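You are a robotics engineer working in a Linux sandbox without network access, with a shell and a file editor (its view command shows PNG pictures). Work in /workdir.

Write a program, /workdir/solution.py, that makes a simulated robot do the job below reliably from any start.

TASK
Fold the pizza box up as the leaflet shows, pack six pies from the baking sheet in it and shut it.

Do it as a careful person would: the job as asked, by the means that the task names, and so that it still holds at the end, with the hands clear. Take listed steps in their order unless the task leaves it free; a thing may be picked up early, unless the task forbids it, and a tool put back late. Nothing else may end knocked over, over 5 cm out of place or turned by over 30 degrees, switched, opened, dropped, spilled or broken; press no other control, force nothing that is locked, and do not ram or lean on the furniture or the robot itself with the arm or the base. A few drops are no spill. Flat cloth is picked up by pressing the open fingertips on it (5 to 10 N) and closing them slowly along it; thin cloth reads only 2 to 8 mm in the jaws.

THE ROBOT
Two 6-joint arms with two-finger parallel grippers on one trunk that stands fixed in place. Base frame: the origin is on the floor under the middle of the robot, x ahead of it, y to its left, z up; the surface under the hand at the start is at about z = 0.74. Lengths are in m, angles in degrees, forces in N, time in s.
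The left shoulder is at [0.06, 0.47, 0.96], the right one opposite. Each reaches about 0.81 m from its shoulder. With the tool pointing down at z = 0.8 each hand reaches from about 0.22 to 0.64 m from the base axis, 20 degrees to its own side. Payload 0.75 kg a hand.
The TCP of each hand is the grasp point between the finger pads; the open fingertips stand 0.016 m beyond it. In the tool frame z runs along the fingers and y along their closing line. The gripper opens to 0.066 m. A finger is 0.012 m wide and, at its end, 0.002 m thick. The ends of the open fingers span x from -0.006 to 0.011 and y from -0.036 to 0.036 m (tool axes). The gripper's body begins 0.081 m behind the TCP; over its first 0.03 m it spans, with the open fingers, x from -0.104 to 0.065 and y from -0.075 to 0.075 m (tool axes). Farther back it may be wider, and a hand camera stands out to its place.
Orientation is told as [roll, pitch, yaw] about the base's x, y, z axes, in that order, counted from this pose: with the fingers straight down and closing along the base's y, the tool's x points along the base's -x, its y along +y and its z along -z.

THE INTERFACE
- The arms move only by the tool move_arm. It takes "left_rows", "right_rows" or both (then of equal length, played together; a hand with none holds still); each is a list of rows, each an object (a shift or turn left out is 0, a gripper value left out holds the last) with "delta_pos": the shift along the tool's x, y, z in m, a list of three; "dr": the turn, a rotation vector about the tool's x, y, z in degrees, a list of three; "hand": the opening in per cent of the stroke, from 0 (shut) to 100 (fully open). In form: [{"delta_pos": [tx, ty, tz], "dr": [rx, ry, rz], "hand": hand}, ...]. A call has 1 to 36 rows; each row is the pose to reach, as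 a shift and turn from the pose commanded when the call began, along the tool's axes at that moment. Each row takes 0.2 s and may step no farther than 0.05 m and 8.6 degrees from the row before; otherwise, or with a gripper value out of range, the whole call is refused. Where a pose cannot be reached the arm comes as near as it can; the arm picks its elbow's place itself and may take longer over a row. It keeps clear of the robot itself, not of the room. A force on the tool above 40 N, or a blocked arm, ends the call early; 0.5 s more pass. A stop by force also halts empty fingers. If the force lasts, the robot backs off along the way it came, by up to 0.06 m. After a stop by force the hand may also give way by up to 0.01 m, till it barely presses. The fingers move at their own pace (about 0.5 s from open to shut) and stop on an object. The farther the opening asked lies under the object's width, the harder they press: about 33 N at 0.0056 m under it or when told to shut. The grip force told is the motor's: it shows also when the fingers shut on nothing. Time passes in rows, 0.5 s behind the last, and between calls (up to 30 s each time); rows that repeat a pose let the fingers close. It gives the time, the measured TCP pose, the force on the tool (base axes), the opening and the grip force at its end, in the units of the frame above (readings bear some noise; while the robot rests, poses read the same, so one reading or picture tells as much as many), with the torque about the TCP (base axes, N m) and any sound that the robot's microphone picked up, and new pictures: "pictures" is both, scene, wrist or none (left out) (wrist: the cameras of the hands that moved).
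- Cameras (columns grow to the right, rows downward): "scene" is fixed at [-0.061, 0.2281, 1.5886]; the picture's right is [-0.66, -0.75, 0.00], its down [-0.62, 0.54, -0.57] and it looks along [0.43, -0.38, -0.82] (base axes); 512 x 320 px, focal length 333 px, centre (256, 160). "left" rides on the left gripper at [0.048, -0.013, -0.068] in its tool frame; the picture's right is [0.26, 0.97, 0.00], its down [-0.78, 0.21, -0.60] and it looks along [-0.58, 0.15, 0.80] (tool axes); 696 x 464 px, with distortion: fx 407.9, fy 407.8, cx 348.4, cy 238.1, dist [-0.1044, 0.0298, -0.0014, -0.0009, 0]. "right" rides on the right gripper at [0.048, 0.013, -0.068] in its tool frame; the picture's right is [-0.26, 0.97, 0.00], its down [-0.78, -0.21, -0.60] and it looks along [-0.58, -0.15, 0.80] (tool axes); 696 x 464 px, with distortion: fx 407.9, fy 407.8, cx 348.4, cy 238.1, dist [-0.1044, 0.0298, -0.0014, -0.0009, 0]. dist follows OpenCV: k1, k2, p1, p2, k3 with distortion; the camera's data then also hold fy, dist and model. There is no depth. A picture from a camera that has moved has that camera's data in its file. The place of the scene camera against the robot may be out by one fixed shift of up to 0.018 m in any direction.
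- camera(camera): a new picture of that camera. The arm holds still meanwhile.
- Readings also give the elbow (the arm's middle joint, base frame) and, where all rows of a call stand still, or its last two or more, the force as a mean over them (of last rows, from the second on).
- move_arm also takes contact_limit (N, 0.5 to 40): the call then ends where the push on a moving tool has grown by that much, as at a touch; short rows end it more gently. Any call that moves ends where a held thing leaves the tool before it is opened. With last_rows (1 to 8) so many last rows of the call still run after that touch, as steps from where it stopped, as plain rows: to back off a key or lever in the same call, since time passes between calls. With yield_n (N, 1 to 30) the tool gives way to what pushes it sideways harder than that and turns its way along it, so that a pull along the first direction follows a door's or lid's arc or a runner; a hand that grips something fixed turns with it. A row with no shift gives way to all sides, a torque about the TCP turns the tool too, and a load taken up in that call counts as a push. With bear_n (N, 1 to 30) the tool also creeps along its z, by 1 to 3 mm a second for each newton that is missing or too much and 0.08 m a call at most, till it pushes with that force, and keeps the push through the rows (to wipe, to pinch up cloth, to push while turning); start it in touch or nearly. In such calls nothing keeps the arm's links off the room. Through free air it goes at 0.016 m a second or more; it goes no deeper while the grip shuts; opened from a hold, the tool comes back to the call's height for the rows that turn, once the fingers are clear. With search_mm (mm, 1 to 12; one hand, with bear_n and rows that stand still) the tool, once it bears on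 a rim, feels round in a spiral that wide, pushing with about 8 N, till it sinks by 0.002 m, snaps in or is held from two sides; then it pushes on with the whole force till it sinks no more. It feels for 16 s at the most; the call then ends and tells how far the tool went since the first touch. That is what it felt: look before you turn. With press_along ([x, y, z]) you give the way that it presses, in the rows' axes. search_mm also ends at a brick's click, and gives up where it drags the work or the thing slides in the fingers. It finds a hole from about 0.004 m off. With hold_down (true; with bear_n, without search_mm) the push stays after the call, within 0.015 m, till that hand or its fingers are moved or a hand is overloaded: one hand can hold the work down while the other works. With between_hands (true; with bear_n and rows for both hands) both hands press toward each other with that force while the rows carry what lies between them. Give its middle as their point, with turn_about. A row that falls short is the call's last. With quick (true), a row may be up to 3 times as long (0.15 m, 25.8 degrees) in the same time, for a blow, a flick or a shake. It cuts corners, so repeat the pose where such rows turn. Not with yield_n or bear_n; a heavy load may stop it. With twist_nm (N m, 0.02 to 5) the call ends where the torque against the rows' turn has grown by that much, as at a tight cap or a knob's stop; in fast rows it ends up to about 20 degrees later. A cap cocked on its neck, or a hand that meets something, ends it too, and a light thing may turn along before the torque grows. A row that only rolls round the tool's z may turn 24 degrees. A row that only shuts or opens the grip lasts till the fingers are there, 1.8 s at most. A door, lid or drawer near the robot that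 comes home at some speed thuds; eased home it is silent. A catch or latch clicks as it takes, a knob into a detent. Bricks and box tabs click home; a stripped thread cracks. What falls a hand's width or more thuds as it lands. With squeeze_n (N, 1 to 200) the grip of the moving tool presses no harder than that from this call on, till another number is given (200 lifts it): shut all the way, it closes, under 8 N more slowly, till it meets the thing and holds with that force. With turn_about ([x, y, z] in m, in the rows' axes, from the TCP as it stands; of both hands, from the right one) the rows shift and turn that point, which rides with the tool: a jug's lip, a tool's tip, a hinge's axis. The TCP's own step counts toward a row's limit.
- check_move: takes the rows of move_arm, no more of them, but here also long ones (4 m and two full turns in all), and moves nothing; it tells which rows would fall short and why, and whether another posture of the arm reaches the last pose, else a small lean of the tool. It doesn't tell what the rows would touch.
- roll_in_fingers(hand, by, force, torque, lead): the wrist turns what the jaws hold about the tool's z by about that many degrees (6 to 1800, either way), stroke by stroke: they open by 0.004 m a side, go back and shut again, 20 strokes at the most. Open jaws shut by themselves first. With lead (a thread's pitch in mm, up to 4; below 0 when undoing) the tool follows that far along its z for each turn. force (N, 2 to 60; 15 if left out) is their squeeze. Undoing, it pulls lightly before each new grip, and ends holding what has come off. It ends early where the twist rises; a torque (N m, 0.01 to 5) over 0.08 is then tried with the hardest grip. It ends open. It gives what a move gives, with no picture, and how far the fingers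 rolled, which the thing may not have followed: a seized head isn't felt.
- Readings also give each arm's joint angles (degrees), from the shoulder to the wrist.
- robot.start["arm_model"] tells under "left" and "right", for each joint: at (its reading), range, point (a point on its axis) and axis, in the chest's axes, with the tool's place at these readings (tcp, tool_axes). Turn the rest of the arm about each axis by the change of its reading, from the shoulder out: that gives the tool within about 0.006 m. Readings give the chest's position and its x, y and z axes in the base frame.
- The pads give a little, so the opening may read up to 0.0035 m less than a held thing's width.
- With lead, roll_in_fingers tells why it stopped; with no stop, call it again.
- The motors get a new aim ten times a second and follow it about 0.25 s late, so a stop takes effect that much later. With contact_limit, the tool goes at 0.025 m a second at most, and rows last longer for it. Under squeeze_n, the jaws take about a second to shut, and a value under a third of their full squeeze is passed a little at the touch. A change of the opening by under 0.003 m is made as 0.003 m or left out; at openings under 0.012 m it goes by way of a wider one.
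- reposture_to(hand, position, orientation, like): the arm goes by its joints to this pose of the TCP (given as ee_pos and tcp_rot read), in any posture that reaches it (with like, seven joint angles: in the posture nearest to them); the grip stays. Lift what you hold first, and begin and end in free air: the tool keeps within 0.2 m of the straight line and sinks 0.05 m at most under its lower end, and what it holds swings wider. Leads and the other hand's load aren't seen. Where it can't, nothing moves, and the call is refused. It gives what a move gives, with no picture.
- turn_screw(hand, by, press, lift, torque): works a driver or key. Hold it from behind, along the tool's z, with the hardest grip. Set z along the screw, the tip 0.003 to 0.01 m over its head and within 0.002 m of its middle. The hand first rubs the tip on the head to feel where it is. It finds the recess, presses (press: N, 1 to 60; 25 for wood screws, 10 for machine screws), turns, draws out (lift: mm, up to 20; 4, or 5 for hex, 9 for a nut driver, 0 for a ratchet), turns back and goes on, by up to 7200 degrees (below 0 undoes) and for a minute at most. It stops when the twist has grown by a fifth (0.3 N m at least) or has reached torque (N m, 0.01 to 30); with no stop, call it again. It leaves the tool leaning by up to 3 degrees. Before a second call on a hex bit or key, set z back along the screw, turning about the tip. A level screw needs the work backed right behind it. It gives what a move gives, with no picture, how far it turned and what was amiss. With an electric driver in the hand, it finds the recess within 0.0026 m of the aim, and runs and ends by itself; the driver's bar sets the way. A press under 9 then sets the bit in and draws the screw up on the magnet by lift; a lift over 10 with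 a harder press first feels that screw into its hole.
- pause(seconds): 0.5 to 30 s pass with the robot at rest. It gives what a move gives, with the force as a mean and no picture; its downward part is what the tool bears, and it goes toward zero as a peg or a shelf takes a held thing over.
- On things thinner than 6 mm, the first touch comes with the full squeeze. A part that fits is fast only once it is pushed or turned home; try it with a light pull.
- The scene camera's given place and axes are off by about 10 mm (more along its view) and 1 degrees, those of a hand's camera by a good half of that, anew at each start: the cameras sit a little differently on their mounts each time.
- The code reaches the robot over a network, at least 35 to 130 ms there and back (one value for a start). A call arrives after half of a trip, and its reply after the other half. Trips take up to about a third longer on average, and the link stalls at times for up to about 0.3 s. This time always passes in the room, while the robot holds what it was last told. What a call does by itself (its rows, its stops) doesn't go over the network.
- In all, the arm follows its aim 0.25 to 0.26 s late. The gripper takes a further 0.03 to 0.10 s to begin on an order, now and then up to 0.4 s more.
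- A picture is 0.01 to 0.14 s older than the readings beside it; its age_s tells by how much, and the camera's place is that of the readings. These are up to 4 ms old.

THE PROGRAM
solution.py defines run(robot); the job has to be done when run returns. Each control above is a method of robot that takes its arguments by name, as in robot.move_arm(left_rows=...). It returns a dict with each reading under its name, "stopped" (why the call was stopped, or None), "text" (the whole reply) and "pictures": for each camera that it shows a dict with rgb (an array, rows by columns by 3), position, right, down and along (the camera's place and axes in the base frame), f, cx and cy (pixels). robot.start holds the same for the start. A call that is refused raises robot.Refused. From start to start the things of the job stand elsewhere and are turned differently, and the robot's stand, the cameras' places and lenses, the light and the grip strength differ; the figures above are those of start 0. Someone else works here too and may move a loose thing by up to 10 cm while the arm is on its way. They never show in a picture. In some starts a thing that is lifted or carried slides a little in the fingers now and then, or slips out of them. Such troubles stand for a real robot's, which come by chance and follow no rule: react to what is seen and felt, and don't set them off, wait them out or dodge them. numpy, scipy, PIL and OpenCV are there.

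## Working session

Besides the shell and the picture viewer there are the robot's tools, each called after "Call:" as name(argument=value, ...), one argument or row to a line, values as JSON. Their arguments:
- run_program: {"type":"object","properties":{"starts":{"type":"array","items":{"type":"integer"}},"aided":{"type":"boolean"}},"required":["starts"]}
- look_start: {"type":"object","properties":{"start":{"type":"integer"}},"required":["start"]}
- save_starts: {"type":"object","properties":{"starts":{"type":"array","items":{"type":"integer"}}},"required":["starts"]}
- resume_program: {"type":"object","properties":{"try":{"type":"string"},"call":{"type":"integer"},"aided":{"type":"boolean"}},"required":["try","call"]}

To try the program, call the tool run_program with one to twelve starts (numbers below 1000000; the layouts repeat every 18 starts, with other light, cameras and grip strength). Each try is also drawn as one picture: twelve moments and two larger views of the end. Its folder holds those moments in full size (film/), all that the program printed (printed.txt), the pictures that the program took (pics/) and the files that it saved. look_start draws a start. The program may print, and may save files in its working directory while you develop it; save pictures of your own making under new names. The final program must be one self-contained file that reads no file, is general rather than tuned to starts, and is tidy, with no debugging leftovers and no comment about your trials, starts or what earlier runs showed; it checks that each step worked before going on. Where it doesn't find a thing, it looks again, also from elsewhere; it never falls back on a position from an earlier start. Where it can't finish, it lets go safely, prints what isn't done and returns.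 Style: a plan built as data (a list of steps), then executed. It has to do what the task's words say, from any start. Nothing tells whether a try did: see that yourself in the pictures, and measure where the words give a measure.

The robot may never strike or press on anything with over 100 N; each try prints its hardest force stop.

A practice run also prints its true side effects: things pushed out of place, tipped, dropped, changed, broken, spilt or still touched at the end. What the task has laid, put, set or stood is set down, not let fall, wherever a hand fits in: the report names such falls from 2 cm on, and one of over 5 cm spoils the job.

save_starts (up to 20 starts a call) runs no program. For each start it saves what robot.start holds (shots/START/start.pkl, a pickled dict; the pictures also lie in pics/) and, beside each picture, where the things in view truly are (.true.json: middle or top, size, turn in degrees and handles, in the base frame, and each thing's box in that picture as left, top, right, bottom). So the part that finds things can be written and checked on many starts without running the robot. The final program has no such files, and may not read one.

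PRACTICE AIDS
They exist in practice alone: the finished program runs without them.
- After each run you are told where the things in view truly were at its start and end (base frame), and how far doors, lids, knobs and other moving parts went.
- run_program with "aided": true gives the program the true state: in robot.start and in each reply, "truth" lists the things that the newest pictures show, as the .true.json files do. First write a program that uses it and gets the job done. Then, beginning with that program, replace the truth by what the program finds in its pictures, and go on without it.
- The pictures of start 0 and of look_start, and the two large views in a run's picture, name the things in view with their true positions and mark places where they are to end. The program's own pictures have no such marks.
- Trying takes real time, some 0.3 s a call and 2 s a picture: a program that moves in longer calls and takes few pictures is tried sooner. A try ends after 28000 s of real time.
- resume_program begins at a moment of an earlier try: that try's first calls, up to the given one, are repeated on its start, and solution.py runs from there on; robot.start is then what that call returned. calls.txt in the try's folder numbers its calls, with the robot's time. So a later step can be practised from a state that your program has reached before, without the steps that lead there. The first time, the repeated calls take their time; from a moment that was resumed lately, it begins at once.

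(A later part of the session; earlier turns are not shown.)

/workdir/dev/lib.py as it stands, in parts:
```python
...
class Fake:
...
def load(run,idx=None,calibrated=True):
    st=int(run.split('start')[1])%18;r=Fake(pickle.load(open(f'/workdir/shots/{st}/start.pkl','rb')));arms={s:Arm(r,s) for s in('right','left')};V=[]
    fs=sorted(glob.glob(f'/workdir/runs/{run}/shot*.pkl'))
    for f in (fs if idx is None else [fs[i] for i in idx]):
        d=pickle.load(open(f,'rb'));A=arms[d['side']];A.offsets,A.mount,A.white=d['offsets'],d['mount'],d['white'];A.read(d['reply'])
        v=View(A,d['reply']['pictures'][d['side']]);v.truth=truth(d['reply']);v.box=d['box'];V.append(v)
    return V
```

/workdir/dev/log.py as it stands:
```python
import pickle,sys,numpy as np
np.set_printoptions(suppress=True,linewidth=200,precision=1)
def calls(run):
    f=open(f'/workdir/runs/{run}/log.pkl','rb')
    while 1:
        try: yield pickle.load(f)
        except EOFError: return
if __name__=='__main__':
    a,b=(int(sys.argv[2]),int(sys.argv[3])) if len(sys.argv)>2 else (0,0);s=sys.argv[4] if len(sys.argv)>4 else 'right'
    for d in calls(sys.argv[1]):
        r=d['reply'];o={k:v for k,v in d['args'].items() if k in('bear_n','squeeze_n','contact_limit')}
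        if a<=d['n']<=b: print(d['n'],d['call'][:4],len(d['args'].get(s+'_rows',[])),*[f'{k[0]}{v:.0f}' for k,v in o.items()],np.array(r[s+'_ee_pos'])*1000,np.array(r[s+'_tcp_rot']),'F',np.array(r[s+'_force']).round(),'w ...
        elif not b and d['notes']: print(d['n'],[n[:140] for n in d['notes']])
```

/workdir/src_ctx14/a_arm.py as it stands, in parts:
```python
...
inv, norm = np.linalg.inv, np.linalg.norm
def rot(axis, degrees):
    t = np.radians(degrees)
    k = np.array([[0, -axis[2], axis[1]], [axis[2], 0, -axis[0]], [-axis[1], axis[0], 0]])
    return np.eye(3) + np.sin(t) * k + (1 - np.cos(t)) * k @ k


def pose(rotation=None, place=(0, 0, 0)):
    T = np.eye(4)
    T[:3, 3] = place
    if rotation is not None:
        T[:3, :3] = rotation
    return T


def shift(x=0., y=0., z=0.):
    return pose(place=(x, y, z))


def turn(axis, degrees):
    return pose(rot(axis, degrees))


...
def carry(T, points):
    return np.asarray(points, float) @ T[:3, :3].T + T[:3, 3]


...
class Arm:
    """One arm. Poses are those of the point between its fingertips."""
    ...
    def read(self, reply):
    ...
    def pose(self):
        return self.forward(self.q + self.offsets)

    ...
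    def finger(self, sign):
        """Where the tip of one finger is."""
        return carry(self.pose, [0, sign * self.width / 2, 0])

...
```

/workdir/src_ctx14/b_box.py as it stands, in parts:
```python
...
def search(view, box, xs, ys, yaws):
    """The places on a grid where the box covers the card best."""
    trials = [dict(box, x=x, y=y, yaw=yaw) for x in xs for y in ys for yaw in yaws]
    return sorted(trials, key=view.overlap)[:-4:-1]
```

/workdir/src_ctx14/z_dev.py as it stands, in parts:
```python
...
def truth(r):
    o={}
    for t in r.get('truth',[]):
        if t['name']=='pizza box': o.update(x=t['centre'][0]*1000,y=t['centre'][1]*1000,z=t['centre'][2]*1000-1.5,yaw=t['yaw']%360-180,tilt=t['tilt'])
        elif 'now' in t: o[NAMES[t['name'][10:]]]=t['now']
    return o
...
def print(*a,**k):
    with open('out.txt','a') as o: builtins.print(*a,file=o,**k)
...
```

```bash
cd /workdir; cat > dev/top.py <<'E'
# per-call trace of the first top pry: top/lip angle, lean, opening, grip, anchor place
from lib import *
from log import calls
import re
for run in sys.argv[1:]:
    txt=open(f'/workdir/runs/{run}/out.txt').read()
    marks={m[1]:int(m[2]) for m in re.finditer(r'== (.*) @ (\d+)',txt)}
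    try: a,b=[[v for k,v in marks.items() if k.startswith(x)][0] for x in('raise_flap top','close_front')]
    except IndexError:
        try: a,b=[[v for k,v in marks.items() if k.startswith(x)][0] for x in('raise_flap top','raise_flap front')]
        except IndexError: continue
    A=Arm(Fake(pickle.load(open(f'/workdir/shots/{int(run.split("start")[1])%18}/start.pkl','rb'))),'right')
    A.offsets=pickle.load(open(sorted(glob.glob(f'/workdir/runs/{run}/state*.pkl'))[0],'rb'))['right']['offsets'];on=0;t={};k=0
    for d in calls(run):
        t.update(truth(d['reply']))
        if not a<=d['n']<=b: continue
        o=d['args'];r=d['reply']
        if o.get('bear_n',0)>20 and o.get('squeeze_n',200)<100:
            A.read(r);out=rot(Z,t['yaw'])@Y;lean=np.degrees(np.arcsin(A.pose[:3,2]@out))
            B=inv(shift(t['x'],t['y'],740)@turn(Z,t['yaw']));i,o_=sorted((carry(B,A.finger(s)) for s in(1,-1)),key=lambda p:p[1])
            if not on:
                k+=1
                if k>1 and t['top']>14: break
                if k>2: break
                print('\n'+run[:3]+run[9:],'in%.0f'%(i[1]-157.7),end=' ')
            if lean<32: print(f"{t['top']:.0f}/{t['lip']:.0f},w{A.width:.1f},g{A.grip:.0f},y{t['y']%10:.0f}",end=' ')
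            on=1
        else:
            if on: print('->',f"{t['top']:.0f}/{t['lip']:.0f}",end='')
            on=0
E
cd dev; python3 top.py $(cd ../runs; ls -d 079_* 077_*)
```

```text
07713 in-10 0/-0,w62.5,g6,y9 0/-0,w62.6,g4,y8 2/1,w62.6,g3,y8 3/3,w62.4,g6,y8 5/5,w62.2,g6,y8 7/6,w62.2,g5,y8 9/8,w61.8,g4,y8 11/10,w61.4,g3,y8 15/14,w61.0,g5,y8 21/14,w60.2,g6,y8 -> 43/14
07717 in-5 0/0,w61.5,g7,y2 0/-0,w61.7,g5,y1 2/1,w61.0,g4,y1 4/3,w61.0,g4,y1 5/4,w61.0,g4,y1 7/6,w60.7,g5,y1 9/8,w60.5,g4,y1 11/10,w60.2,g4,y1 14/13,w59.7,g4,y1 19/14,w59.2,g4,y1 -> 42/14
07719 in-3 0/-0,w62.7,g3,y0 0/-0,w62.7,g4,y9 2/1,w62.7,g3,y9 3/3,w62.4,g7,y9 5/4,w62.4,g6,y9 7/6,w62.1,g6,y9 8/8,w61.8,g5,y9 11/10,w61.8,g4,y9 14/13,w61.4,g3,y9 18/15,w60.5,g4,y9 26/15,w59.8,g7,y9 -> 41/15
07723 in-5 0/0,w63.1,g7,y8 0/-0,w63.2,g5,y8 2/1,w63.1,g6,y8 3/3,w63.1,g6,y8 5/5,w62.7,g4,y8 7/6,w62.7,g5,y8 9/8,w62.4,g4,y8 11/10,w62.1,g4,y8 14/14,w61.5,g5,y8 19/15,w61.0,g4,y8 -> 42/15
07725 in-14 0/-0,w64.6,g8,y0 0/-0,w64.6,g4,y0 2/1,w64.6,g4,y0 4/3,w64.2,g6,y0 6/5,w64.2,g6,y0 8/7,w63.8,g4,y0 10/9,w63.8,g4,y0 12/11,w63.5,g3,y0 15/14,w62.7,g4,y0 23/14,w61.9,g5,y0 -> 43/14
07727 in-8 0/0,w63.6,g5,y7 0/-0,w63.2,g4,y5 2/1,w62.7,g8,y5 3/3,w62.7,g7,y5 5/4,w62.6,g6,y5 7/6,w62.4,g6,y5 9/8,w62.2,g4,y5 11/10,w61.9,g4,y5 14/13,w61.4,g6,y5 19/15,w60.9,g4,y5 -> 40/18
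07728 in-4 0/-0,w64.3,g7,y0 0/-0,w64.0,g6,y0 2/1,w64.0,g6,y0 3/3,w64.0,g6,y0 5/5,w63.8,g5,y0 7/6,w63.5,g5,y0 9/8,w63.5,g4,y0 11/10,w63.0,g7,y0 14/13,w62.5,g6,y0 19/15,w62.0,g3,y0 -> 39/19
07729 in-9 1/0,w64.8,g7,y1 1/0,w65.2,g3,y1 2/1,w65.2,g3,y1 4/4,w64.8,g3,y1 6/5,w64.4,g6,y1 8/7,w64.4,g5,y1 10/9,w64.1,g4,y1 12/11,w63.7,g3,y1 16/14,w63.0,g5,y1 23/14,w62.3,g6,y1 -> 48/14
0773 in-7 0/-0,w63.4,g4,y3 0/-0,w63.2,g4,y2 2/1,w62.9,g6,y2 3/3,w62.8,g6,y2 5/5,w62.6,g5,y2 7/6,w62.4,g5,y2 9/8,w62.2,g4,y2 11/10,w61.9,g3,y2 14/14,w61.3,g5,y2 20/15,w60.7,g6,y2 -> 44/14
07730 in-8 0/-0,w64.0,g5,y3 0/-0,w64.0,g5,y2 2/1,w64.0,g5,y2 4/3,w63.8,g4,y2 5/5,w63.8,g5,y2 8/7,w63.6,g4,y2 9/9,w63.1,g5,y2 12/11,w62.7,g4,y2 16/14,w62.3,g5,y2 22/14,w61.6,g6,y2 -> 11/-1
07730 in-7 11/-1,w63.1,g7,y1 13/0,w62.9,g7,y1 15/2,w62.7,g6,y1 17/3,w62.5,g6,y1 20/4,w62.3,g5,y1 22/6,w61.8,g4,y1 26/8,w61.4,g5,y1 29/10,w60.7,g4,y1 35/13,w59.8,g4,y1 -> 52/13
07734 in-6 1/-0,w62.0,g6,y8 0/-0,w62.2,g4,y8 2/1,w62.0,g4,y8 3/3,w62.0,g4,y8 5/4,w61.7,g6,y8 7/6,w61.5,g6,y8 8/8,w61.2,g5,y8 11/10,w61.0,g3,y8 14/13,w60.5,g6,y8 19/14,w60.0,g4,y8 -> 42/14
0776 in-14 0/-0,w64.2,g5,y1 0/-0,w64.5,g6,y0 2/1,w64.2,g5,y0 3/3,w64.2,g5,y0 5/5,w64.0,g5,y0 7/7,w63.8,g4,y0 9/8,w63.6,g4,y0 12/11,w63.1,g6,y0 15/14,w62.5,g5,y0 22/14,w61.8,g3,y0 -> 46/14
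07954 in-6 0/-0,w63.5,g5,y7 0/-0,w63.5,g5,y7 2/1,w63.5,g4,y7 4/3,w63.3,g5,y7 5/5,w63.3,g4,y7 7/7,w62.8,g6,y7 9/8,w62.8,g6,y7 11/11,w62.3,g5,y7 14/14,w61.9,g5,y7 20/15,w61.2,g3,y7 -> 44/14
07955 in-5 0/-0,w64.1,g6,y8 0/-0,w64.1,g5,y7 2/1,w64.1,g5,y7 3/3,w63.8,g5,y7 5/4,w63.8,g4,y7 7/6,w63.6,g4,y7 9/8,w63.3,g4,y7 11/10,w63.0,g6,y7 14/13,w62.4,g5,y7 19/15,w61.9,g4,y7 22/19,w60.8,g4,y7 -> 20/40
07955 in-10 9/20,w61.9,g5,y8 10/22,w61.3,g4,y8 11/26,w60.2,g5,y8 13/28,w59.6,g3,y8 14/31,w58.8,g4,y8 16/33,w58.0,g5,y8 18/37,w56.6,g6,y8 20/43,w54.3,g4,y8 22/59,w45.4,g0,y8 -> 22/84
07956 in-11 0/0,w63.2,g3,y6 0/0,w63.2,g3,y6 2/1,w63.2,g7,y6 4/3,w63.2,g6,y6 6/5,w62.8,g5,y6 7/7,w62.8,g5,y6 9/9,w62.4,g5,y6 12/11,w62.0,g3,y6 15/14,w61.6,g4,y6 22/15,w60.8,g5,y6 -> 46/14
07957 in-6 0/0,w60.8,g7,y9 0/-0,w60.8,g5,y9 2/1,w60.8,g5,y9 3/3,w60.8,g4,y9 5/5,w60.8,g5,y9 7/6,w60.5,g4,y9 9/8,w60.1,g4,y9 11/10,w60.1,g4,y9 14/13,w59.4,g4,y9 20/14,w59.0,g4,y9 -> 43/14
07958 in-11 0/0,w65.0,g6,y7 0/0,w65.0,g4,y6 2/1,w64.9,g6,y6 4/3,w64.7,g5,y6 6/5,w64.6,g5,y6 8/7,w64.4,g4,y6 10/9,w64.2,g3,y6 12/11,w63.8,g4,y6 16/14,w63.1,g5,y6 23/14,w62.3,g5,y6 -> 48/14
07959 in-5 1/0,w62.9,g7,y4 0/-0,w62.7,g3,y3 1/1,w61.2,g6,y3 3/3,w61.1,g5,y3 5/4,w61.0,g5,y3 7/6,w60.8,g5,y3 9/8,w60.6,g4,y3 11/10,w60.3,g2,y3 13/13,w59.9,g6,y3 18/15,w59.4,g3,y3 23/17,w58.6,g5,y2 -> 22/35
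07959 in-8 10/17,w59.4,g5,y6 12/19,w58.8,g4,y6 13/22,w58.2,g5,y6 15/24,w57.5,g4,y6 16/27,w56.8,g5,y6 18/29,w56.0,g6,y6 21/32,w55.0,g7,y6 23/37,w53.2,g5,y6 25/56,w42.8,g0,y6 -> 26/77
07962 in-9 0/0,w63.5,g4,y5 0/-0,w63.5,g4,y4 2/1,w63.4,g4,y4 3/3,w63.3,g10,y4 5/5,w63.0,g6,y4 7/7,w62.8,g6,y4 9/9,w62.5,g5,y4 12/11,w62.3,g4,y4 15/14,w61.6,g6,y4 22/14,w61.1,g4,y4 -> 43/14
07966 in-6 1/0,w62.0,g7,y7 0/0,w62.0,g4,y6 2/1,w62.0,g4,y6 4/3,w62.0,g3,y6 6/5,w61.6,g6,y6 7/7,w61.6,g6,y6 9/9,w61.2,g5,y6 12/11,w61.2,g4,y6 15/14,w60.5,g6,y6 22/14,w60.1,g4,y6 -> 44/14
07967 in-11 0/-0,w63.8,g5,y6 0/-0,w63.7,g5,y6 2/1,w63.7,g4,y6 4/3,w63.6,g4,y6 6/5,w63.4,g4,y6 8/7,w63.1,g7,y6 9/9,w62.9,g6,y6 12/11,w62.5,g5,y6 15/14,w62.0,g3,y6 22/15,w61.4,g5,y6 -> 46/14
07968 in-4 1/1,w61.6,g7,y4 1/1,w62.0,g4,y4 3/2,w61.6,g4,y4 4/4,w61.6,g6,y4 6/6,w61.2,g6,y4 8/7,w61.2,g5,y4 10/9,w61.2,g4,y4 12/11,w60.8,g4,y4 15/14,w60.5,g6,y4 21/15,w59.7,g4,y4 -> 46/14
07969 in-9 0/0,w64.3,g4,y9 0/-0,w64.2,g4,y9 2/1,w64.3,g4,y9 3/3,w64.2,g4,y9 5/5,w63.8,g6,y9 7/6,w63.7,g4,y9 9/8,w63.4,g4,y9 12/11,w63.0,g5,y9 15/14,w62.6,g4,y9 21/14,w61.8,g4,y9 -> 10/-1
07969 in-10 10/-1,w64.2,g5,y1 12/0,w63.8,g4,y1 14/2,w63.7,g4,y1 16/3,w63.5,g3,y1 19/5,w63.2,g5,y1 21/6,w62.9,g4,y1 24/8,w62.6,g4,y1 28/10,w61.8,g4,y1 33/13,w60.8,g5,y1 -> 55/13
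07971 in-7 0/0,w63.5,g4,y5 0/-0,w63.3,g5,y3 1/1,w63.0,g4,y3 3/3,w63.0,g4,y3 5/4,w62.8,g7,y3 7/6,w62.6,g6,y3 9/8,w62.3,g5,y3 11/10,w62.1,g4,y3 14/13,w61.6,g6,y3 20/15,w61.0,g4,y3 -> 43/14
```

```bash
cd /workdir/dev; sed -i 's|if lean<32: print(.*|if 14<lean: print(f"{t['"'top'"']:.0f}/{t['"'lip'"']:.0f},l{lean:.0f},z{A.force[2]:.0f},i{A.force@out:.0f},a{i[1]-157.7:.1f}",end=" ")|; s|if k>1 and t\[.top.\]>14: break|if k>1: break|' top.py; python3 top.py $(cd ../runs; ls -d 079_* 077_*)
```

```text
07713 in-10 11/10,l15,z24,i8,a-9.6 15/14,l21,z25,i6,a-10.0 21/14,l27,z26,i4,a-9.9 29/15,l34,z21,i3,a-10.1 35/14,l41,z23,i3,a-7.2 43/14,l49,z26,i2,a-6.9 -> 43/14
07717 in-5 11/10,l15,z22,i8,a-4.1 14/13,l20,z25,i9,a-3.7 19/14,l26,z25,i9,a-4.0 26/15,l33,z23,i10,a-3.9 34/15,l40,z28,i6,a-4.2 42/14,l47,z25,i8,a-4.4 -> 42/14
07719 in-3 11/10,l14,z24,i10,a-2.8 14/13,l19,z24,i11,a-2.8 18/15,l25,z24,i12,a-2.8 26/15,l32,z23,i14,a-2.6 33/15,l38,z28,i11,a-2.7 41/15,l46,z27,i13,a-2.0 -> 41/15
07723 in-5 11/10,l15,z24,i8,a-5.6 14/14,l20,z23,i11,a-5.7 19/15,l26,z26,i11,a-5.9 27/15,l33,z26,i11,a-6.8 34/15,l39,z26,i10,a-6.1 42/15,l46,z29,i9,a-6.5 -> 42/15
07725 in-14 12/11,l16,z25,i7,a-14.2 15/14,l21,z23,i8,a-13.8 23/14,l28,z27,i3,a-14.1 31/14,l35,z21,i2,a-13.3 37/14,l43,z20,i3,a-9.5 43/14,l51,z20,i5,a-6.7 -> 43/14
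07727 in-8 11/10,l15,z22,i11,a-7.4 14/13,l20,z26,i10,a-7.3 19/15,l25,z24,i13,a-7.6 26/15,l32,z25,i12,a-7.6 33/16,l39,z27,i10,a-7.5 40/17,l47,z28,i11,a-8.0 -> 40/18
07728 in-4 11/10,l15,z22,i7,a-4.4 14/13,l20,z27,i10,a-4.6 19/15,l25,z23,i9,a-4.5 26/16,l32,z26,i10,a-4.5 32/17,l39,z22,i10,a-4.6 39/19,l46,z27,i9,a-5.0 -> 39/19
07729 in-9 12/11,l15,z26,i7,a-9.2 16/14,l21,z24,i8,a-9.3 23/14,l27,z26,i6,a-9.2 30/15,l34,z20,i7,a-9.5 39/15,l41,z27,i4,a-9.4 47/14,l49,z27,i5,a-8.8 -> 48/14
0773 in-7 11/10,l15,z23,i11,a-6.5 14/14,l20,z25,i11,a-6.7 20/15,l26,z23,i12,a-7.0 27/15,l33,z26,i9,a-6.8 35/15,l40,z24,i10,a-6.5 43/15,l48,z26,i9,a-7.0 -> 44/14
07730 in-8 12/11,l16,z25,i6,a-7.2 16/14,l21,z23,i4,a-7.5 22/14,l27,z26,i0,a-7.4 30/14,l35,z19,i2,a-6.1 11/-1,l42,z14,i1,a-2.6 -> 11/-1
07734 in-6 11/10,l15,z24,i5,a-6.4 14/13,l20,z23,i6,a-6.6 19/14,l26,z25,i7,a-6.7 27/15,l33,z24,i5,a-6.8 34/15,l39,z25,i4,a-7.0 42/15,l47,z26,i3,a-6.8 -> 42/14
0776 in-14 12/11,l16,z28,i8,a-13.6 15/14,l21,z22,i8,a-13.5 22/14,l27,z28,i4,a-13.4 30/15,l35,z20,i7,a-13.5 38/15,l42,z28,i3,a-12.8 45/14,l50,z24,i4,a-12.7 -> 46/14
07954 in-6 11/11,l15,z24,i9,a-5.6 14/14,l20,z23,i9,a-5.9 20/15,l26,z24,i8,a-5.7 28/15,l33,z23,i8,a-5.7 36/15,l40,z28,i5,a-5.7 44/14,l48,z25,i6,a-6.1 -> 44/14
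07955 in-5 11/10,l15,z23,i11,a-4.2 14/13,l19,z25,i12,a-4.0 19/15,l25,z24,i11,a-4.1 22/19,l31,z26,i13,a-4.0 24/26,l38,z28,i10,a-4.0 24/35,l45,z27,i12,a-4.5 -> 20/40
07956 in-11 12/11,l16,z28,i6,a-10.8 15/14,l21,z22,i9,a-10.8 22/15,l28,z25,i7,a-11.2 30/15,l35,z27,i4,a-11.2 38/15,l41,z22,i5,a-11.7 46/14,l49,z26,i2,a-10.6 -> 46/14
07957 in-6 11/10,l16,z26,i5,a-5.6 14/13,l21,z22,i6,a-5.6 20/14,l27,z26,i6,a-5.4 27/15,l34,z22,i8,a-5.8 35/15,l41,z29,i4,a-4.7 42/15,l48,z26,i6,a-4.8 -> 43/14
07958 in-11 12/11,l16,z23,i7,a-9.4 16/14,l21,z26,i6,a-9.5 23/14,l27,z25,i6,a-9.6 31/14,l35,z21,i6,a-9.7 39/14,l41,z27,i3,a-10.0 48/14,l50,z25,i3,a-9.9 -> 48/14
07959 in-5 11/10,l15,z24,i11,a-4.1 13/13,l20,z24,i12,a-4.1 18/15,l25,z26,i13,a-4.4 23/17,l32,z26,i15,a-3.8 26/22,l38,z27,i12,a-3.8 26/31,l46,z29,i10,a-3.8 -> 22/35
07962 in-9 12/11,l16,z27,i4,a-8.7 15/14,l21,z22,i3,a-8.4 22/14,l28,z27,i1,a-8.5 30/14,l35,z22,i-1,a-8.1 36/14,l42,z19,i1,a-4.6 43/14,l50,z23,i-1,a-4.0 -> 43/14
07966 in-6 12/11,l15,z22,i6,a-5.6 15/14,l21,z26,i4,a-5.5 22/14,l27,z26,i3,a-5.6 30/14,l35,z22,i-0,a-4.9 36/14,l42,z24,i-1,a-2.3 43/14,l50,z23,i0,a-1.9 -> 44/14
07967 in-11 12/11,l16,z25,i7,a-10.9 15/14,l21,z23,i8,a-10.9 22/15,l27,z26,i4,a-11.2 30/15,l35,z22,i5,a-11.3 37/14,l42,z26,i0,a-10.2 45/14,l49,z23,i2,a-10.6 -> 46/14
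07968 in-4 12/11,l15,z26,i10,a-4.0 15/14,l20,z24,i9,a-4.4 21/15,l26,z24,i9,a-4.3 29/15,l33,z24,i8,a-4.4 37/15,l40,z27,i7,a-4.5 45/15,l48,z27,i8,a-4.7 -> 46/14
07969 in-9 12/11,l16,z24,i4,a-8.9 15/14,l21,z24,i4,a-9.2 21/14,l27,z25,i3,a-9.3 29/14,l34,z23,i2,a-9.4 10/-1,l41,z22,i-1,a-8.9 -> 10/-1
07971 in-7 11/10,l15,z25,i9,a-5.9 14/13,l20,z24,i9,a-5.6 20/15,l26,z26,i9,a-5.9 27/15,l33,z24,i8,a-5.5 35/15,l40,z28,i5,a-5.9 43/14,l47,z25,i8,a-6.0 -> 43/14
```

```bash
cd /workdir/dev; cat > ang.py <<'E'
# changes of some angles through a run: ang.py RUN from-step names...
from lib import *
from log import calls
import re
names=sys.argv[3:]
for run in sys.argv[1].split(','):
    txt=open(f'/workdir/runs/{run}/out.txt').read()
    marks={int(m[2]):m[1] for m in re.finditer(r'== (.*) @ (\d+)',txt)}
    a=[k for k,v in marks.items() if v.startswith(sys.argv[2])]
    if not a: continue
    t={};last=None;print('\n'+run,end=' ')
    for d in calls(run):
        t.update(truth(d['reply']))
        if d['n']<a[0]: continue
        now=np.array([t.get(k,0) for k in names])
        if last is None or abs(now-last).max()>3: print(d['n'],'/'.join('%.0f'%v for v in now),end='; ');last=now
        if d['n'] in marks and not marks[d['n']].startswith('move'): print('<'+marks[d['n']].replace('raise_flap ','')[:9]+'>',end=' ')
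E
python3 ang.py $(cd ../runs; ls -d 079_* | tr '\n' ',' | sed 's/,$//') 'move_box (415' 'far wing'; echo; grep -h "out?" ../runs/079_start*/out.txt | awk '{printf "%s %.3f; ", $2, $NF}'; echo; cat pries.py
```

```text
079_start54 730 80; <near wing> <flap 97 1> <fold_ear > <fold_ear > <raise_bac> <pack> <hold_box> <swing_lid> 1213 72; <free_box> <lower_lid> <press_lid> <end> 
079_start56 646 99; <near wing> <flap 97 1> <fold_ear > <fold_ear > <raise_bac> <pack> <hold_box> <swing_lid> <free_box> <lower_lid> <press_lid> <withdraw> <end> 
079_start57 769 101; <near wing> <flap 97 1> <fold_ear > <fold_ear > <raise_bac> <pack> <hold_box> <swing_lid> <free_box> <lower_lid> <press_lid> <withdraw> <end> 
079_start58 728 99; <near wing> <flap 97 1> <fold_ear > <fold_ear > <raise_bac> <pack> <hold_box> <swing_lid> <free_box> <lower_lid> <press_lid> <withdraw> <end> 
079_start62 825 100; <near wing> <flap 97 1> <fold_ear > <fold_ear > <raise_bac> <pack> <hold_box> <swing_lid> <free_box> <lower_lid> <press_lid> <withdraw> <end> 
079_start66 821 101; <near wing> <flap 97 1> <fold_ear > <fold_ear > <raise_bac> <pack> <hold_box> <swing_lid> <free_box> <lower_lid> <press_lid> <withdraw> <end> 
079_start67 859 100; <near wing> <flap 97 1> <fold_ear > <fold_ear > <raise_bac> <pack> <hold_box> <swing_lid> <free_box> <lower_lid> <press_lid> <withdraw> <end> 
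079_start68 735 101; <near wing> <flap 97 1> <fold_ear > <fold_ear > <raise_bac> <pack> <hold_box> <swing_lid> <free_box> <lower_lid> <press_lid> 1240 94; <withdraw> <end> 
079_start69 741 101; <near wing> <flap 97 1> <fold_ear > <fold_ear > <raise_bac> <pack> <hold_box> <swing_lid> <free_box> <lower_lid> <press_lid> <withdraw> <end> 
079_start71 798 102; <near wing> <flap 97 1> <fold_ear > <fold_ear > <raise_bac> <pack> <hold_box> <swing_lid> <free_box> <lower_lid> <press_lid> 1347 92; <withdraw> <end> 
near -0.043; far -0.094; flap -0.101; near -0.090; far -0.111; flap -0.023; near -0.090; far -0.066; flap -0.055; near -0.073; far -0.101; flap -0.068; near -0.092; far -0.126; flap -0.061; near -0.098; far -0.071; flap -0.035; near -0.080; far -0.095; flap -0.044; near -0.057; far -0.143; flap -0.031; near -0.010; far -0.123; flap -0.071; 
# summary of the pries and overbends of a run: pries.py NNN [names]
import re,sys,glob
for f in sorted(glob.glob(f'/workdir/runs/{sys.argv[1]}_start*/out.txt')):
    out=[]
    for blk in open(f).read().split('== ')[1:]:
        if blk.startswith('raise_flap'):
            name=re.match(r'raise_flap (.*?) \d',blk)[1];r=[]
            if sys.argv[2:] and name not in sys.argv[2:]: continue
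            for l in blk.split('\n'):
                a=re.search(r' a(-?[\d.]+)',l)
                if l.startswith('   roll') and a: r.append(f"{float(a[1]):.0f}"+(f"(l{re.search(r' l(-?\d+)',l)[1]})" if float(a[1])<20 else ''))
                if 'force on the tool' in l and '#' in l: r.append('!')
                if l.startswith('   back') and a: r.append('B%.0f'%float(a[1]))
                m=re.search(re.escape(name)+r'=(-?\d+)/(-?[\d.]+)',l)
                if l.startswith(' look') and m and abs(float(m[1])-float(m[2]))>6: r.append(f'[saw {m[1]}/{float(m[2]):.0f}]')
            out.append(name+': '+' '.join(r))
    print(f.split('/')[3][4:],' | '.join(out))
```

```bash
cd /workdir; python3 dev/pries.py 079; awk '/== raise_flap far wing/{p=1} p{print} /== move_box \(415/{if(p)exit}' runs/079_start54/out.txt | cut -c1-150; grep -h "far wing=" runs/079_start*/out.txt | grep look | awk '{print $NF}' | tr '\n' ' '
```

```text
start54 far side: 12(l26) 65 ! 104 B91 | near side: ! 0(l11) ! 0(l11) 2(l12) ! 3(l12) 6(l21) 5(l26) ! 10(l16) 56 102 B87 | top: 44 75 100 B82 | far wing: 12(l32) 62 ! [saw 45/34] B80 [saw 102/80] | near wing: 12(l26) [saw 0/12] 63 83 104 | flap: 61 [saw 41/34] B72 B102
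start55 far side: 0(l7) ! 0(l4) 6(l19) ! 8(l6) 51 ! ! 28 ! 27 ! ! 96 B87 B87 | near side: 1(l15) 4(l20) ! 6(l10) ! 6(l12) ! 7(l14) 53 82 B81 B90 | top: 20(l46) [saw 25/9] 22 [saw 53/11] B11 [saw 73/11]
start56 far side: 7(l20) 56 91 B82 B92 | near side: 12(l27) 64 104 B86 B90 | top: 46 92 B81 | far wing: 14(l26) ! 68 ! 109 B99 | near wing: 9(l21) 31 64 83 103 | flap: 23 78 B87 B100
start57 far side: 14(l33) 64 ! 104 B80 B89 | near side: -0(l8) ! 0(l4) ! 0(l10) 12(l33) ! 26 64 101 B80 B92 | top: 43 72 B82 | far wing: 9(l19) 51 77 ! B90 B101 | near wing: 16(l33) [saw 22/16] 70 105 | flap: 58 108 B102
start58 far side: 9(l26) 55 ! 31 71 105 B87 | near side: 51 ! 28 84 B78 B90 | top: 48 91 B82 | far wing: 11(l26) 35 70 ! B84 B99 | near wing: 43 [saw 26/18] 72 105 | flap: 62 [saw 40/34] 107 B99
start59 far side: 0(l8) 0(l10) 0(l7) 0(l5) 0(l7) 0(l10) 0(l7) ! 1(l0) 1(l4) 1(l4) ! 1(l13) 3(l4) 7(l19) 51 ! ! 28 ! 40 ! 82 ! 99 B78 B82 B87 | near side: 12(l25) ! 12(l14) ! 12(l14) 62 102 B84 B91 | top: 22 ! [saw 22/10] [saw 22/10] [saw 18/10] 26 [saw 48/13] B21 [saw 75/21]
start62 far side: 8(l22) 60 104 B84 B91 | near side: 5(l21) ! 7(l7) ! 6(l7) 7(l12) ! 8(l13) ! 7(l12) ! 7(l22) ! 29 60 97 B85 B86 | top: 43 71 B78 | far wing: 10(l19) 63 101 B87 B100 | near wing: 9(l21) [saw 0/9] 58 100 | flap: 58 [saw 39/31] 106 B99
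start66 far side: 8(l22) 59 105 B84 B91 | near side: 5(l21) 7(l27) ! 9(l10) 8(l33) 9(l27) 54 [saw 34/28] ! 29 91 B80 B90 | top: 44 72 99 B77 | far wing: 8(l16) ! 16(l34) ! 57 80 ! B92 B101 | near wing: 10(l20) [saw 3/10] 55 85 105 | flap: 63 [saw 41/35] 109 B101
start67 far side: 6(l21) ! 8(l4) 57 96 B86 ! B90 | near side: 7(l21) ! 9(l12) 9(l16) ! 8(l18) 10(l16) 8(l25) ! 10(l11) ! 11(l17) 9(l29) 57 99 B86 | top: 46 77 B73 | far wing: 8(l19) 58 ! [saw 40/32] ! 89 [saw 46/37] B86 B100 | near wing: 8(l21) [saw 1/8] 46 73 107 | flap: 56 [saw 37/30] 107 B100
start68 far side: 6(l20) 54 ! 93 B85 B90 | near side: 11(l33) 63 ! 49 101 B85 B90 | top: 46 76 97 B82 | far wing: 13(l26) 63 ! 83 ! B94 B101 | near wing: 12(l33) [saw 0/12] 54 77 107 | flap: 62 106 B101
start69 far side: 0(l11) 0(l8) 0(l11) 10(l27) 64 ! 106 B88 | near side: 10(l27) ! 12(l22) 65 103 B86 B91 | top: 10(l41) 55 94 B82 | far wing: 14(l26) ! 67 ! 106 B101 | near wing: 13(l34) [saw 7/13] 61 105 | flap: 60 109 B101
start71 far side: 9(l26) 58 103 B90 | near side: 0(l11) 0(l11) 0(l12) ! 0(l9) 1(l12) 3(l16) ! 4(l11) 8(l20) 55 97 B86 B92 | top: 43 73 ! 97 B82 | far wing: 12(l25) 63 ! 108 B102 | near wing: 14(l26) 57 63 84 104 | flap: 58 108 B102
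== raise_flap far wing 95 168 @ 663 22:43
 look60 sh0.92 ov0.99 at 396,-325,2 err[ 0.5  0.8 -0.5  0.2] far wing=0/0.2
   close in -12,2.6 out 44,0.4 l-2 F14,-2,20 w56 g5 d-2,-1,-0 a0.5 
   roll in -2,2.6 out 26,20.7 l32 F0,2,30 w34 g0 d-9,0,-1 a11.6 
 look61 sh0.91 ov0.99 at 392,-327,1 err[ 0.1 -0.7 -0.3  0.1] far wing=11/11.6
   close in -14,2.6 out 43,0.6 l-2 F15,-2,21 w56 g6 d-0,1,-0 a11.7 
   roll in 1,4.0 out 27,32.7 l47 F8,6,28 w39 g12 d-11,3,-1 a62.0 
   # 709 stopped in row 3 (right hand): the force on the tool passed its limit 
 look62 sh0.68 ov0.98 at 383,-319,-1 err[2.5 2.7 1.4 0.5] far wing=45/34.3
   press in -26,2.6 out 39,4.9 l2 F3,-1,19 w65 g0 d-2,-3,-0 a34.3 
   lean in -14,3.8 out 12,26.7 l42 F-1,4,29 w34 g0 d-4,-2,-1 a99.0 
   over in -14,3.8 out 0,16.4 l41 F8,4,20 w19 g0 d-4,-2,-1 a119.6 
   over in -13,3.9 out -4,11.8 l41 F9,3,19 w12 g2 d-5,-2,-1 a133.2 
   back in -16,2.7 out 25,8.5 l8 F0,1,25 w40 g0 d-6,-1,-1 a79.8 
 look63 sh0.84 ov0.95 at 379,-318,-3 err[ 2.9  1.5 -0.9 -0.5] far wing=102/79.8
== move_box (415, -320, 2) (23, 45, 10) @ 730 22:46
wing=0/0.2 wing=11/11.6 wing=45/34.3 wing=102/79.8 wing=0/0.1 wing=14/14.4 wing=39/38.2 wing=64/64.2 wing=99/99.0 wing=0/0.1 wing=5/8.9 wing=23/22.2 wing=43/44.0 wing=89/90.0 wing=100/101.0 wing=0/0.1 wing=9/11.3 wing=21/18.0 wing=42/39.8 wing=43/39.7 wing=84/83.6 wing=99/99.0 wing=0/0.1 wing=9/9.8 wing=37/34.8 wing=59/59.0 wing=88/87.4 wing=100/99.9 wing=0/0.2 wing=3/5.6 wing=20/15.9 wing=27/25.7 wing=50/45.7 wing=49/45.6 wing=93/92.3 wing=101/101.4 wing=0/0.1 wing=5/8.3 wing=40/31.5 wing=46/37.2 wing=86/86.3 wing=90/86.3 wing=100/100.0 wing=0/0.2 wing=10/12.6 wing=29/28.7 wing=52/47.7 wing=94/94.4 wing=101/100.9 wing=0/0.8 wing=14/13.8 wing=36/37.5 wing=62/62.3 wing=101/101.1 wing=0/0.1 wing=12/12.3 wing=38/34.7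 wing=62/63.1 wing=102/102.1 
```

```bash
cd /workdir/dev; cat reg.py; python3 reg.py 079_start54 'far wing' 62 63
```

```text
# re-run locate on logged shots: reg.py RUN hinge idx...
from lib import *
def again(run,idx,hinge):
    for i,v in zip(idx,load(run,idx)):
        J=Job.__new__(Job);J.box=v.box;J.table=pickle.load(open(sorted(glob.glob(f'/workdir/runs/{run}/state*.pkl'))[0],'rb'))['job']['table']
        share,b=J.locate([v],{hinge:4});t=v.truth
        print(run,i,f"sh{share:.2f} ov{v.overlap(b):.2f}",np.array([b[k]-t.get(k,np.nan) for k in('x','y','yaw')]),f"{hinge} {v.box[hinge]:.0f}>{b[hinge]:.0f}/{t.get(hinge)}")
        yield draw(v,b,scale=.6)
if __name__=='__main__':
    sheet(list(again(sys.argv[1],[int(a) for a in sys.argv[3:]],sys.argv[2])),'reg.png')
079_start54 62 sh0.68 ov0.98 [2.5 2.7 0.5] far wing 41>45/34.3
079_start54 63 sh0.84 ov0.95 [ 2.9  1.5 -0.5] far wing 88>102/79.8
```

View /workdir/pics/reg.png

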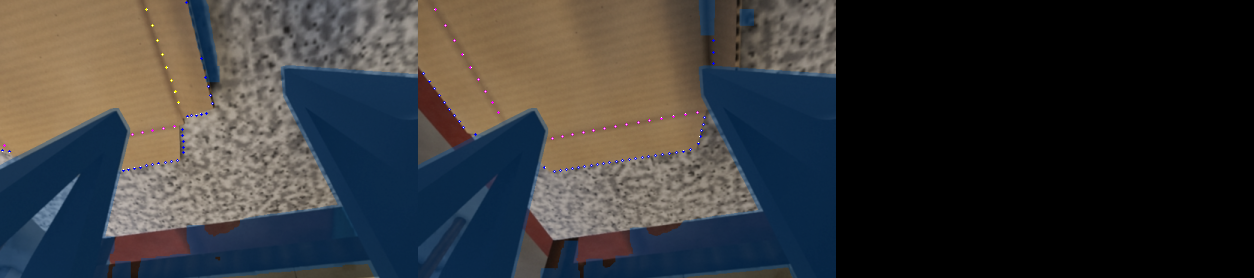

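```bash
cd /workdir/dev; cat lib.py | head -40; python3 - <<'E'
from lib import *
vs=list(load('079_start54',[60,61,62,63]))
im=np.vstack([np.hstack([v.rgb for v in vs[:2]]),np.hstack([v.rgb for v in vs[2:]])]).astype(np.uint8)
from PIL import Image
Image.fromarray(im).save('/workdir/pics/w54.png')
E
```

```text
import pickle,sys,glob,time,json
for f in sorted(glob.glob('/workdir/src/[a-y]_*.py')): exec(compile(open(f).read(),f,'exec'))
np.set_printoptions(suppress=True,linewidth=200,precision=1)
class Fake:
    def __init__(s,start): s.start=start
def draw(v,box,reach=3,scale=1):
    im=v.rgb.astype(np.uint8).copy();im[v.hidden>0]=(im[v.hidden>0]*.6+[0,30,60]).astype(np.uint8)
    im=cv2.resize(im,None,fx=scale,fy=scale,interpolation=cv2.INTER_AREA)
    n,f,p,nn,b=v.edges(box)
    for u,k in zip(p,b): cv2.circle(im,tuple(np.round(u*scale).astype(int).tolist()),1,[(0,0,255),(0,255,0),(255,0,255),(255,255,0)][int(k)],-1)
    for u in v.matches(box,reach)[2]: im[int(round(u[1]*scale))%im.shape[0],int(round(u[0]*scale))%im.shape[1]]=(255,255,255)
    return im
def sheet(ims,name,cols=3):
    ims=list(ims)+[ims[0]*0]*(-len(ims)%cols)
    cv2.imwrite('/workdir/pics/'+name,np.vstack([np.hstack(ims[i:i+cols]) for i in range(0,len(ims),cols)])[...,::-1])
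BP=np.load('/workdir/dev/boxposes.npy')*[1000,1000,1]
exec(open('/workdir/src/z_dev.py').read().split('SHOTS=')[0])
def load(run,idx=None,calibrated=True):
    st=int(run.split('start')[1])%18;r=Fake(pickle.load(open(f'/workdir/shots/{st}/start.pkl','rb')));arms={s:Arm(r,s) for s in('right','left')};V=[]
    fs=sorted(glob.glob(f'/workdir/runs/{run}/shot*.pkl'))
    for f in (fs if idx is None else [fs[i] for i in idx]):
        d=pickle.load(open(f,'rb'));A=arms[d['side']];A.offsets,A.mount,A.white=d['offsets'],d['mount'],d['white'];A.read(d['reply'])
        v=View(A,d['reply']['pictures'][d['side']]);v.truth=truth(d['reply']);v.box=d['box'];V.append(v)
    return V
```

View /workdir/pics/w54.png

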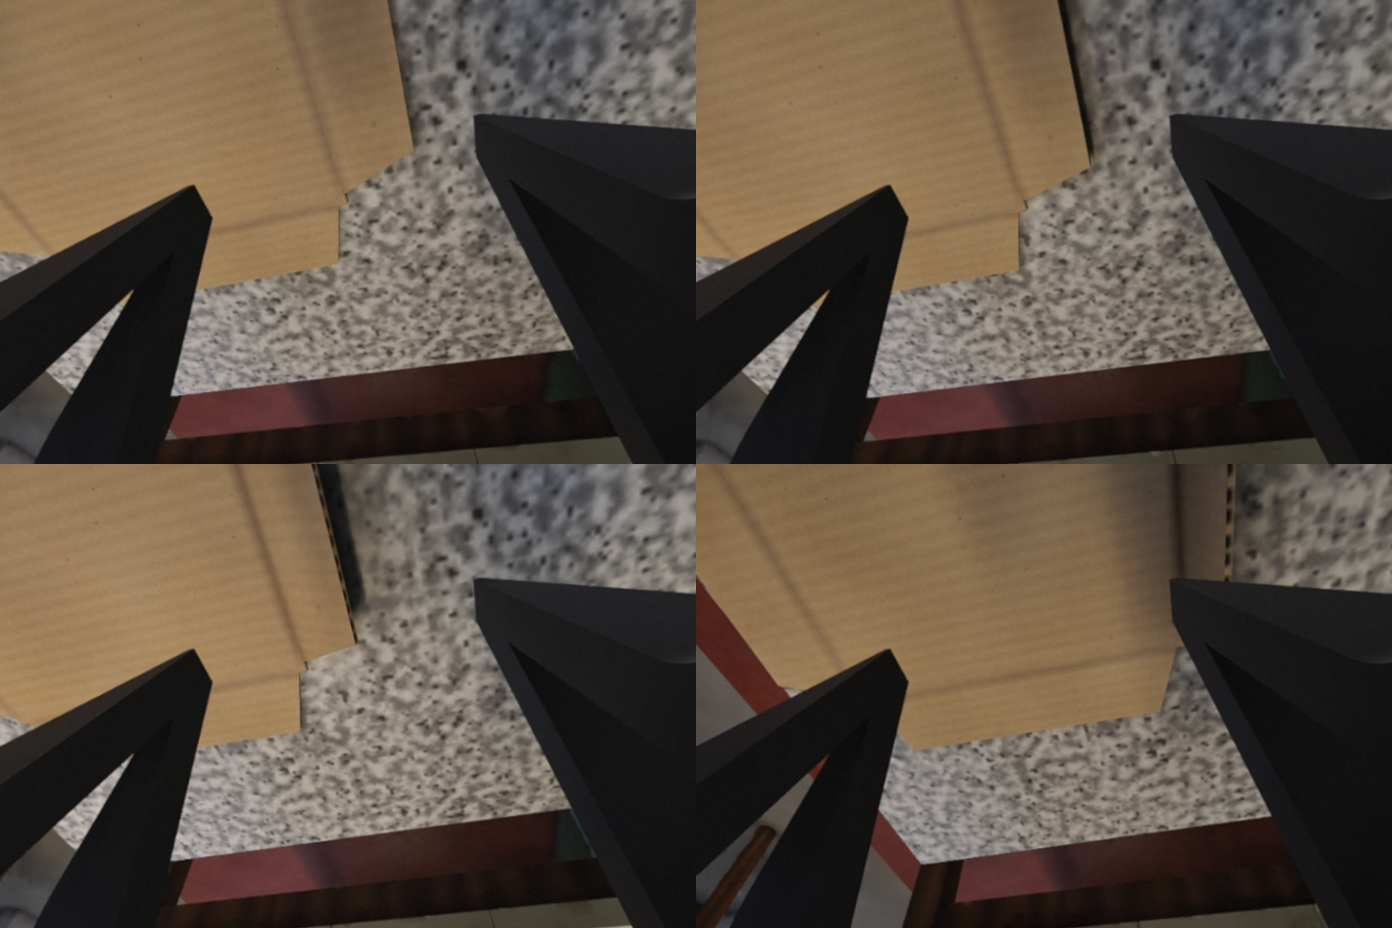

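```bash
cd /workdir; cat > dev/ovb.py <<'E'
import re,sys,glob,numpy as np
res={}
for f in sorted(glob.glob('/workdir/runs/07[79]_start*/out.txt')):
    for blk in open(f).read().split('== ')[1:]:
        if not blk.startswith('raise_flap'): continue
        name=re.match(r'raise_flap (.*?) \d',blk)[1];L=blk.split('\n')
        for k,l in enumerate(L):
            if l.startswith('   back'):
                p=[x for x in L[:k] if x.startswith(('   over','   lean'))][-1]
                m=re.search(r'in (-?\d+),.* out (-?\d+),(-?[\d.]+) l(-?\d+).* w(\d+).* d(-?\d+),(-?\d+),\S+ .*a(-?[\d.]+)',p)
                i,x,z,lean,w,dx,dy,a=map(float,m.groups())
                d={'far':dx,'nea':-dx,'fla':-dy,'top':dy}[name[:3]]
                nx=[x for x in L[k:] if x.startswith(' look') and name+'=' in x]
                s=re.search(re.escape(name)+r'=(-?\d+)/(-?[\d.]+)',nx[0]) if nx else None
                if s: res.setdefault(name,[]).append((np.degrees(np.arctan2(z-1.5,x+d)),a,float(s[2]),float(s[1])))
for n,r in res.items():
    print(n,' '.join('%.0f:%.0f>%.0f(%+.0f)'%(e,a,t,v-t) for e,a,t,v in sorted(r)))
E
python3 dev/ovb.py
```

```text
far side 130:119>84(+1) 133:95>80(+3) 133:126>80(+3) 134:126>80(+2) 136:128>84(+0) 137:130>78(+0) 140:128>72(+1) 141:137>82(+1) 141:130>78(+1) 142:136>79(+4) 142:139>84(+0) 142:137>82(+1) 142:135>80(+1) 143:139>84(+1) 144:139>84(+0) 144:146>90(+0) 145:140>84(+3) 145:135>78(+1) 145:136>80(+0) 145:145>90(+0) 146:145>89(+1) 146:144>88(+0) 146:147>92(+1) 147:126>75(+1) 147:145>90(+1) 147:146>87(+1) 147:146>88(+0) 147:134>80(+3) 147:147>91(+1) 147:148>91(+1) 147:146>90(+1) 148:142>86(+1) 148:143>87(+1) 148:148>92(+2) 148:134>80(+3) 149:142>86(+20) 149:138>84(+3) 149:148>90(+0) 150:143>87(+0) 150:148>91(+1) 150:143>87(-0) 151:143>84(-3) 152:148>90(+1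) 152:151>90(+20) 152:141>83(+3) 153:144>87(+1) 153:134>82(+0)
near side 133:133>79(+1) 134:140>83(+1) 137:136>81(+1) 137:141>85(+0) 138:140>84(+0) 139:136>80(+1) 139:135>80(+1) 141:134>80(+1) 141:143>86(+1) 142:135>78(+1) 144:144>86(-0) 144:138>82(+2) 145:143>86(+1) 145:140>84(+1) 146:142>85(+1) 146:145>87(+1) 146:143>86(+0) 147:141>85(+1) 147:150>92(+1) 147:144>86(+1) 147:143>87(+1) 148:146>90(+1) 148:145>87(+1) 148:148>92(+0) 148:143>86(-2) 148:143>86(+2) 148:150>91(+10) 148:147>92(+2) 148:148>90(+2) 149:149>91(+1) 149:148>90(-0) 149:144>86(+1) 149:147>90(+12) 149:151>91(-0) 149:143>87(+1) 149:149>92(+1) 149:148>90(+2) 149:147>88(+1) 150:151>90(+0) 150:142>86(+16) 151:149>90(-1) 151:146>88(+0)
top 118:114>66(+0) 119:120>71(+3) 120:127>76(+2) 120:121>73(+1) 120:121>71(+1) 121:122>72(+4) 121:123>72(+2) 121:135>81(+3) 122:126>70(+2) 124:121>72(+2) 124:125>73(+2) 124:125>74(+2) 124:120>71(+2) 125:122>72(+2) 125:125>73(+3) 125:23>11(+62) 125:127>73(+2) 126:36>21(+54) 126:123>74(+2) 126:126>73(+3) 127:127>76(+1) 127:122>71(+6) 127:119>68(+10) 131:130>77(+0)
far wing 131:133>80(+22) 141:152>90(-1) 145:147>87(+1) 146:144>84(+0) 148:151>89(-1) 150:144>86(-0) 151:154>92(+1) 152:162>97(+0) 153:134>74(+1) 153:159>94(-0) 154:147>87(+1) 155:155>93(-1) 156:156>94(-0) 161:158>94(-0) 162:163>98(+0) 165:166>100(+0) 165:164>99(-1) 165:168>102(-4) 165:167>101(-1) 165:169>101(+0) 165:168>101(-0) 166:166>100(-2) 166:164>99(+0) 166:167>100(-3) 166:170>102(-0) 167:167>101(+0) 167:167>100(-5) 167:168>100(+0) 167:168>101(-0) 167:166>99(+0) 168:168>100(+0) 168:166>100(-3) 169:170>102(-6)
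flap 152:149>87(+1) 156:154>87(-0) 158:124>72(+2) 158:160>96(+0) 160:158>94(+2) 162:162>97(+2) 163:166>100(+1) 164:165>99(+2) 165:168>101(+1) 165:169>101(+1) 165:167>100(-0) 167:165>99(+1) 167:169>102(+0) 167:168>101(+0) 168:168>101(+0) 168:171>103(-1) 168:168>101(+0) 169:165>99(-0) 169:171>103(+0) 169:166>100(+0) 169:168>102(+1) 169:171>103(-0) 170:170>102(+0) 170:170>100(+0) 170:169>100(+0) 172:171>103(-0)
```

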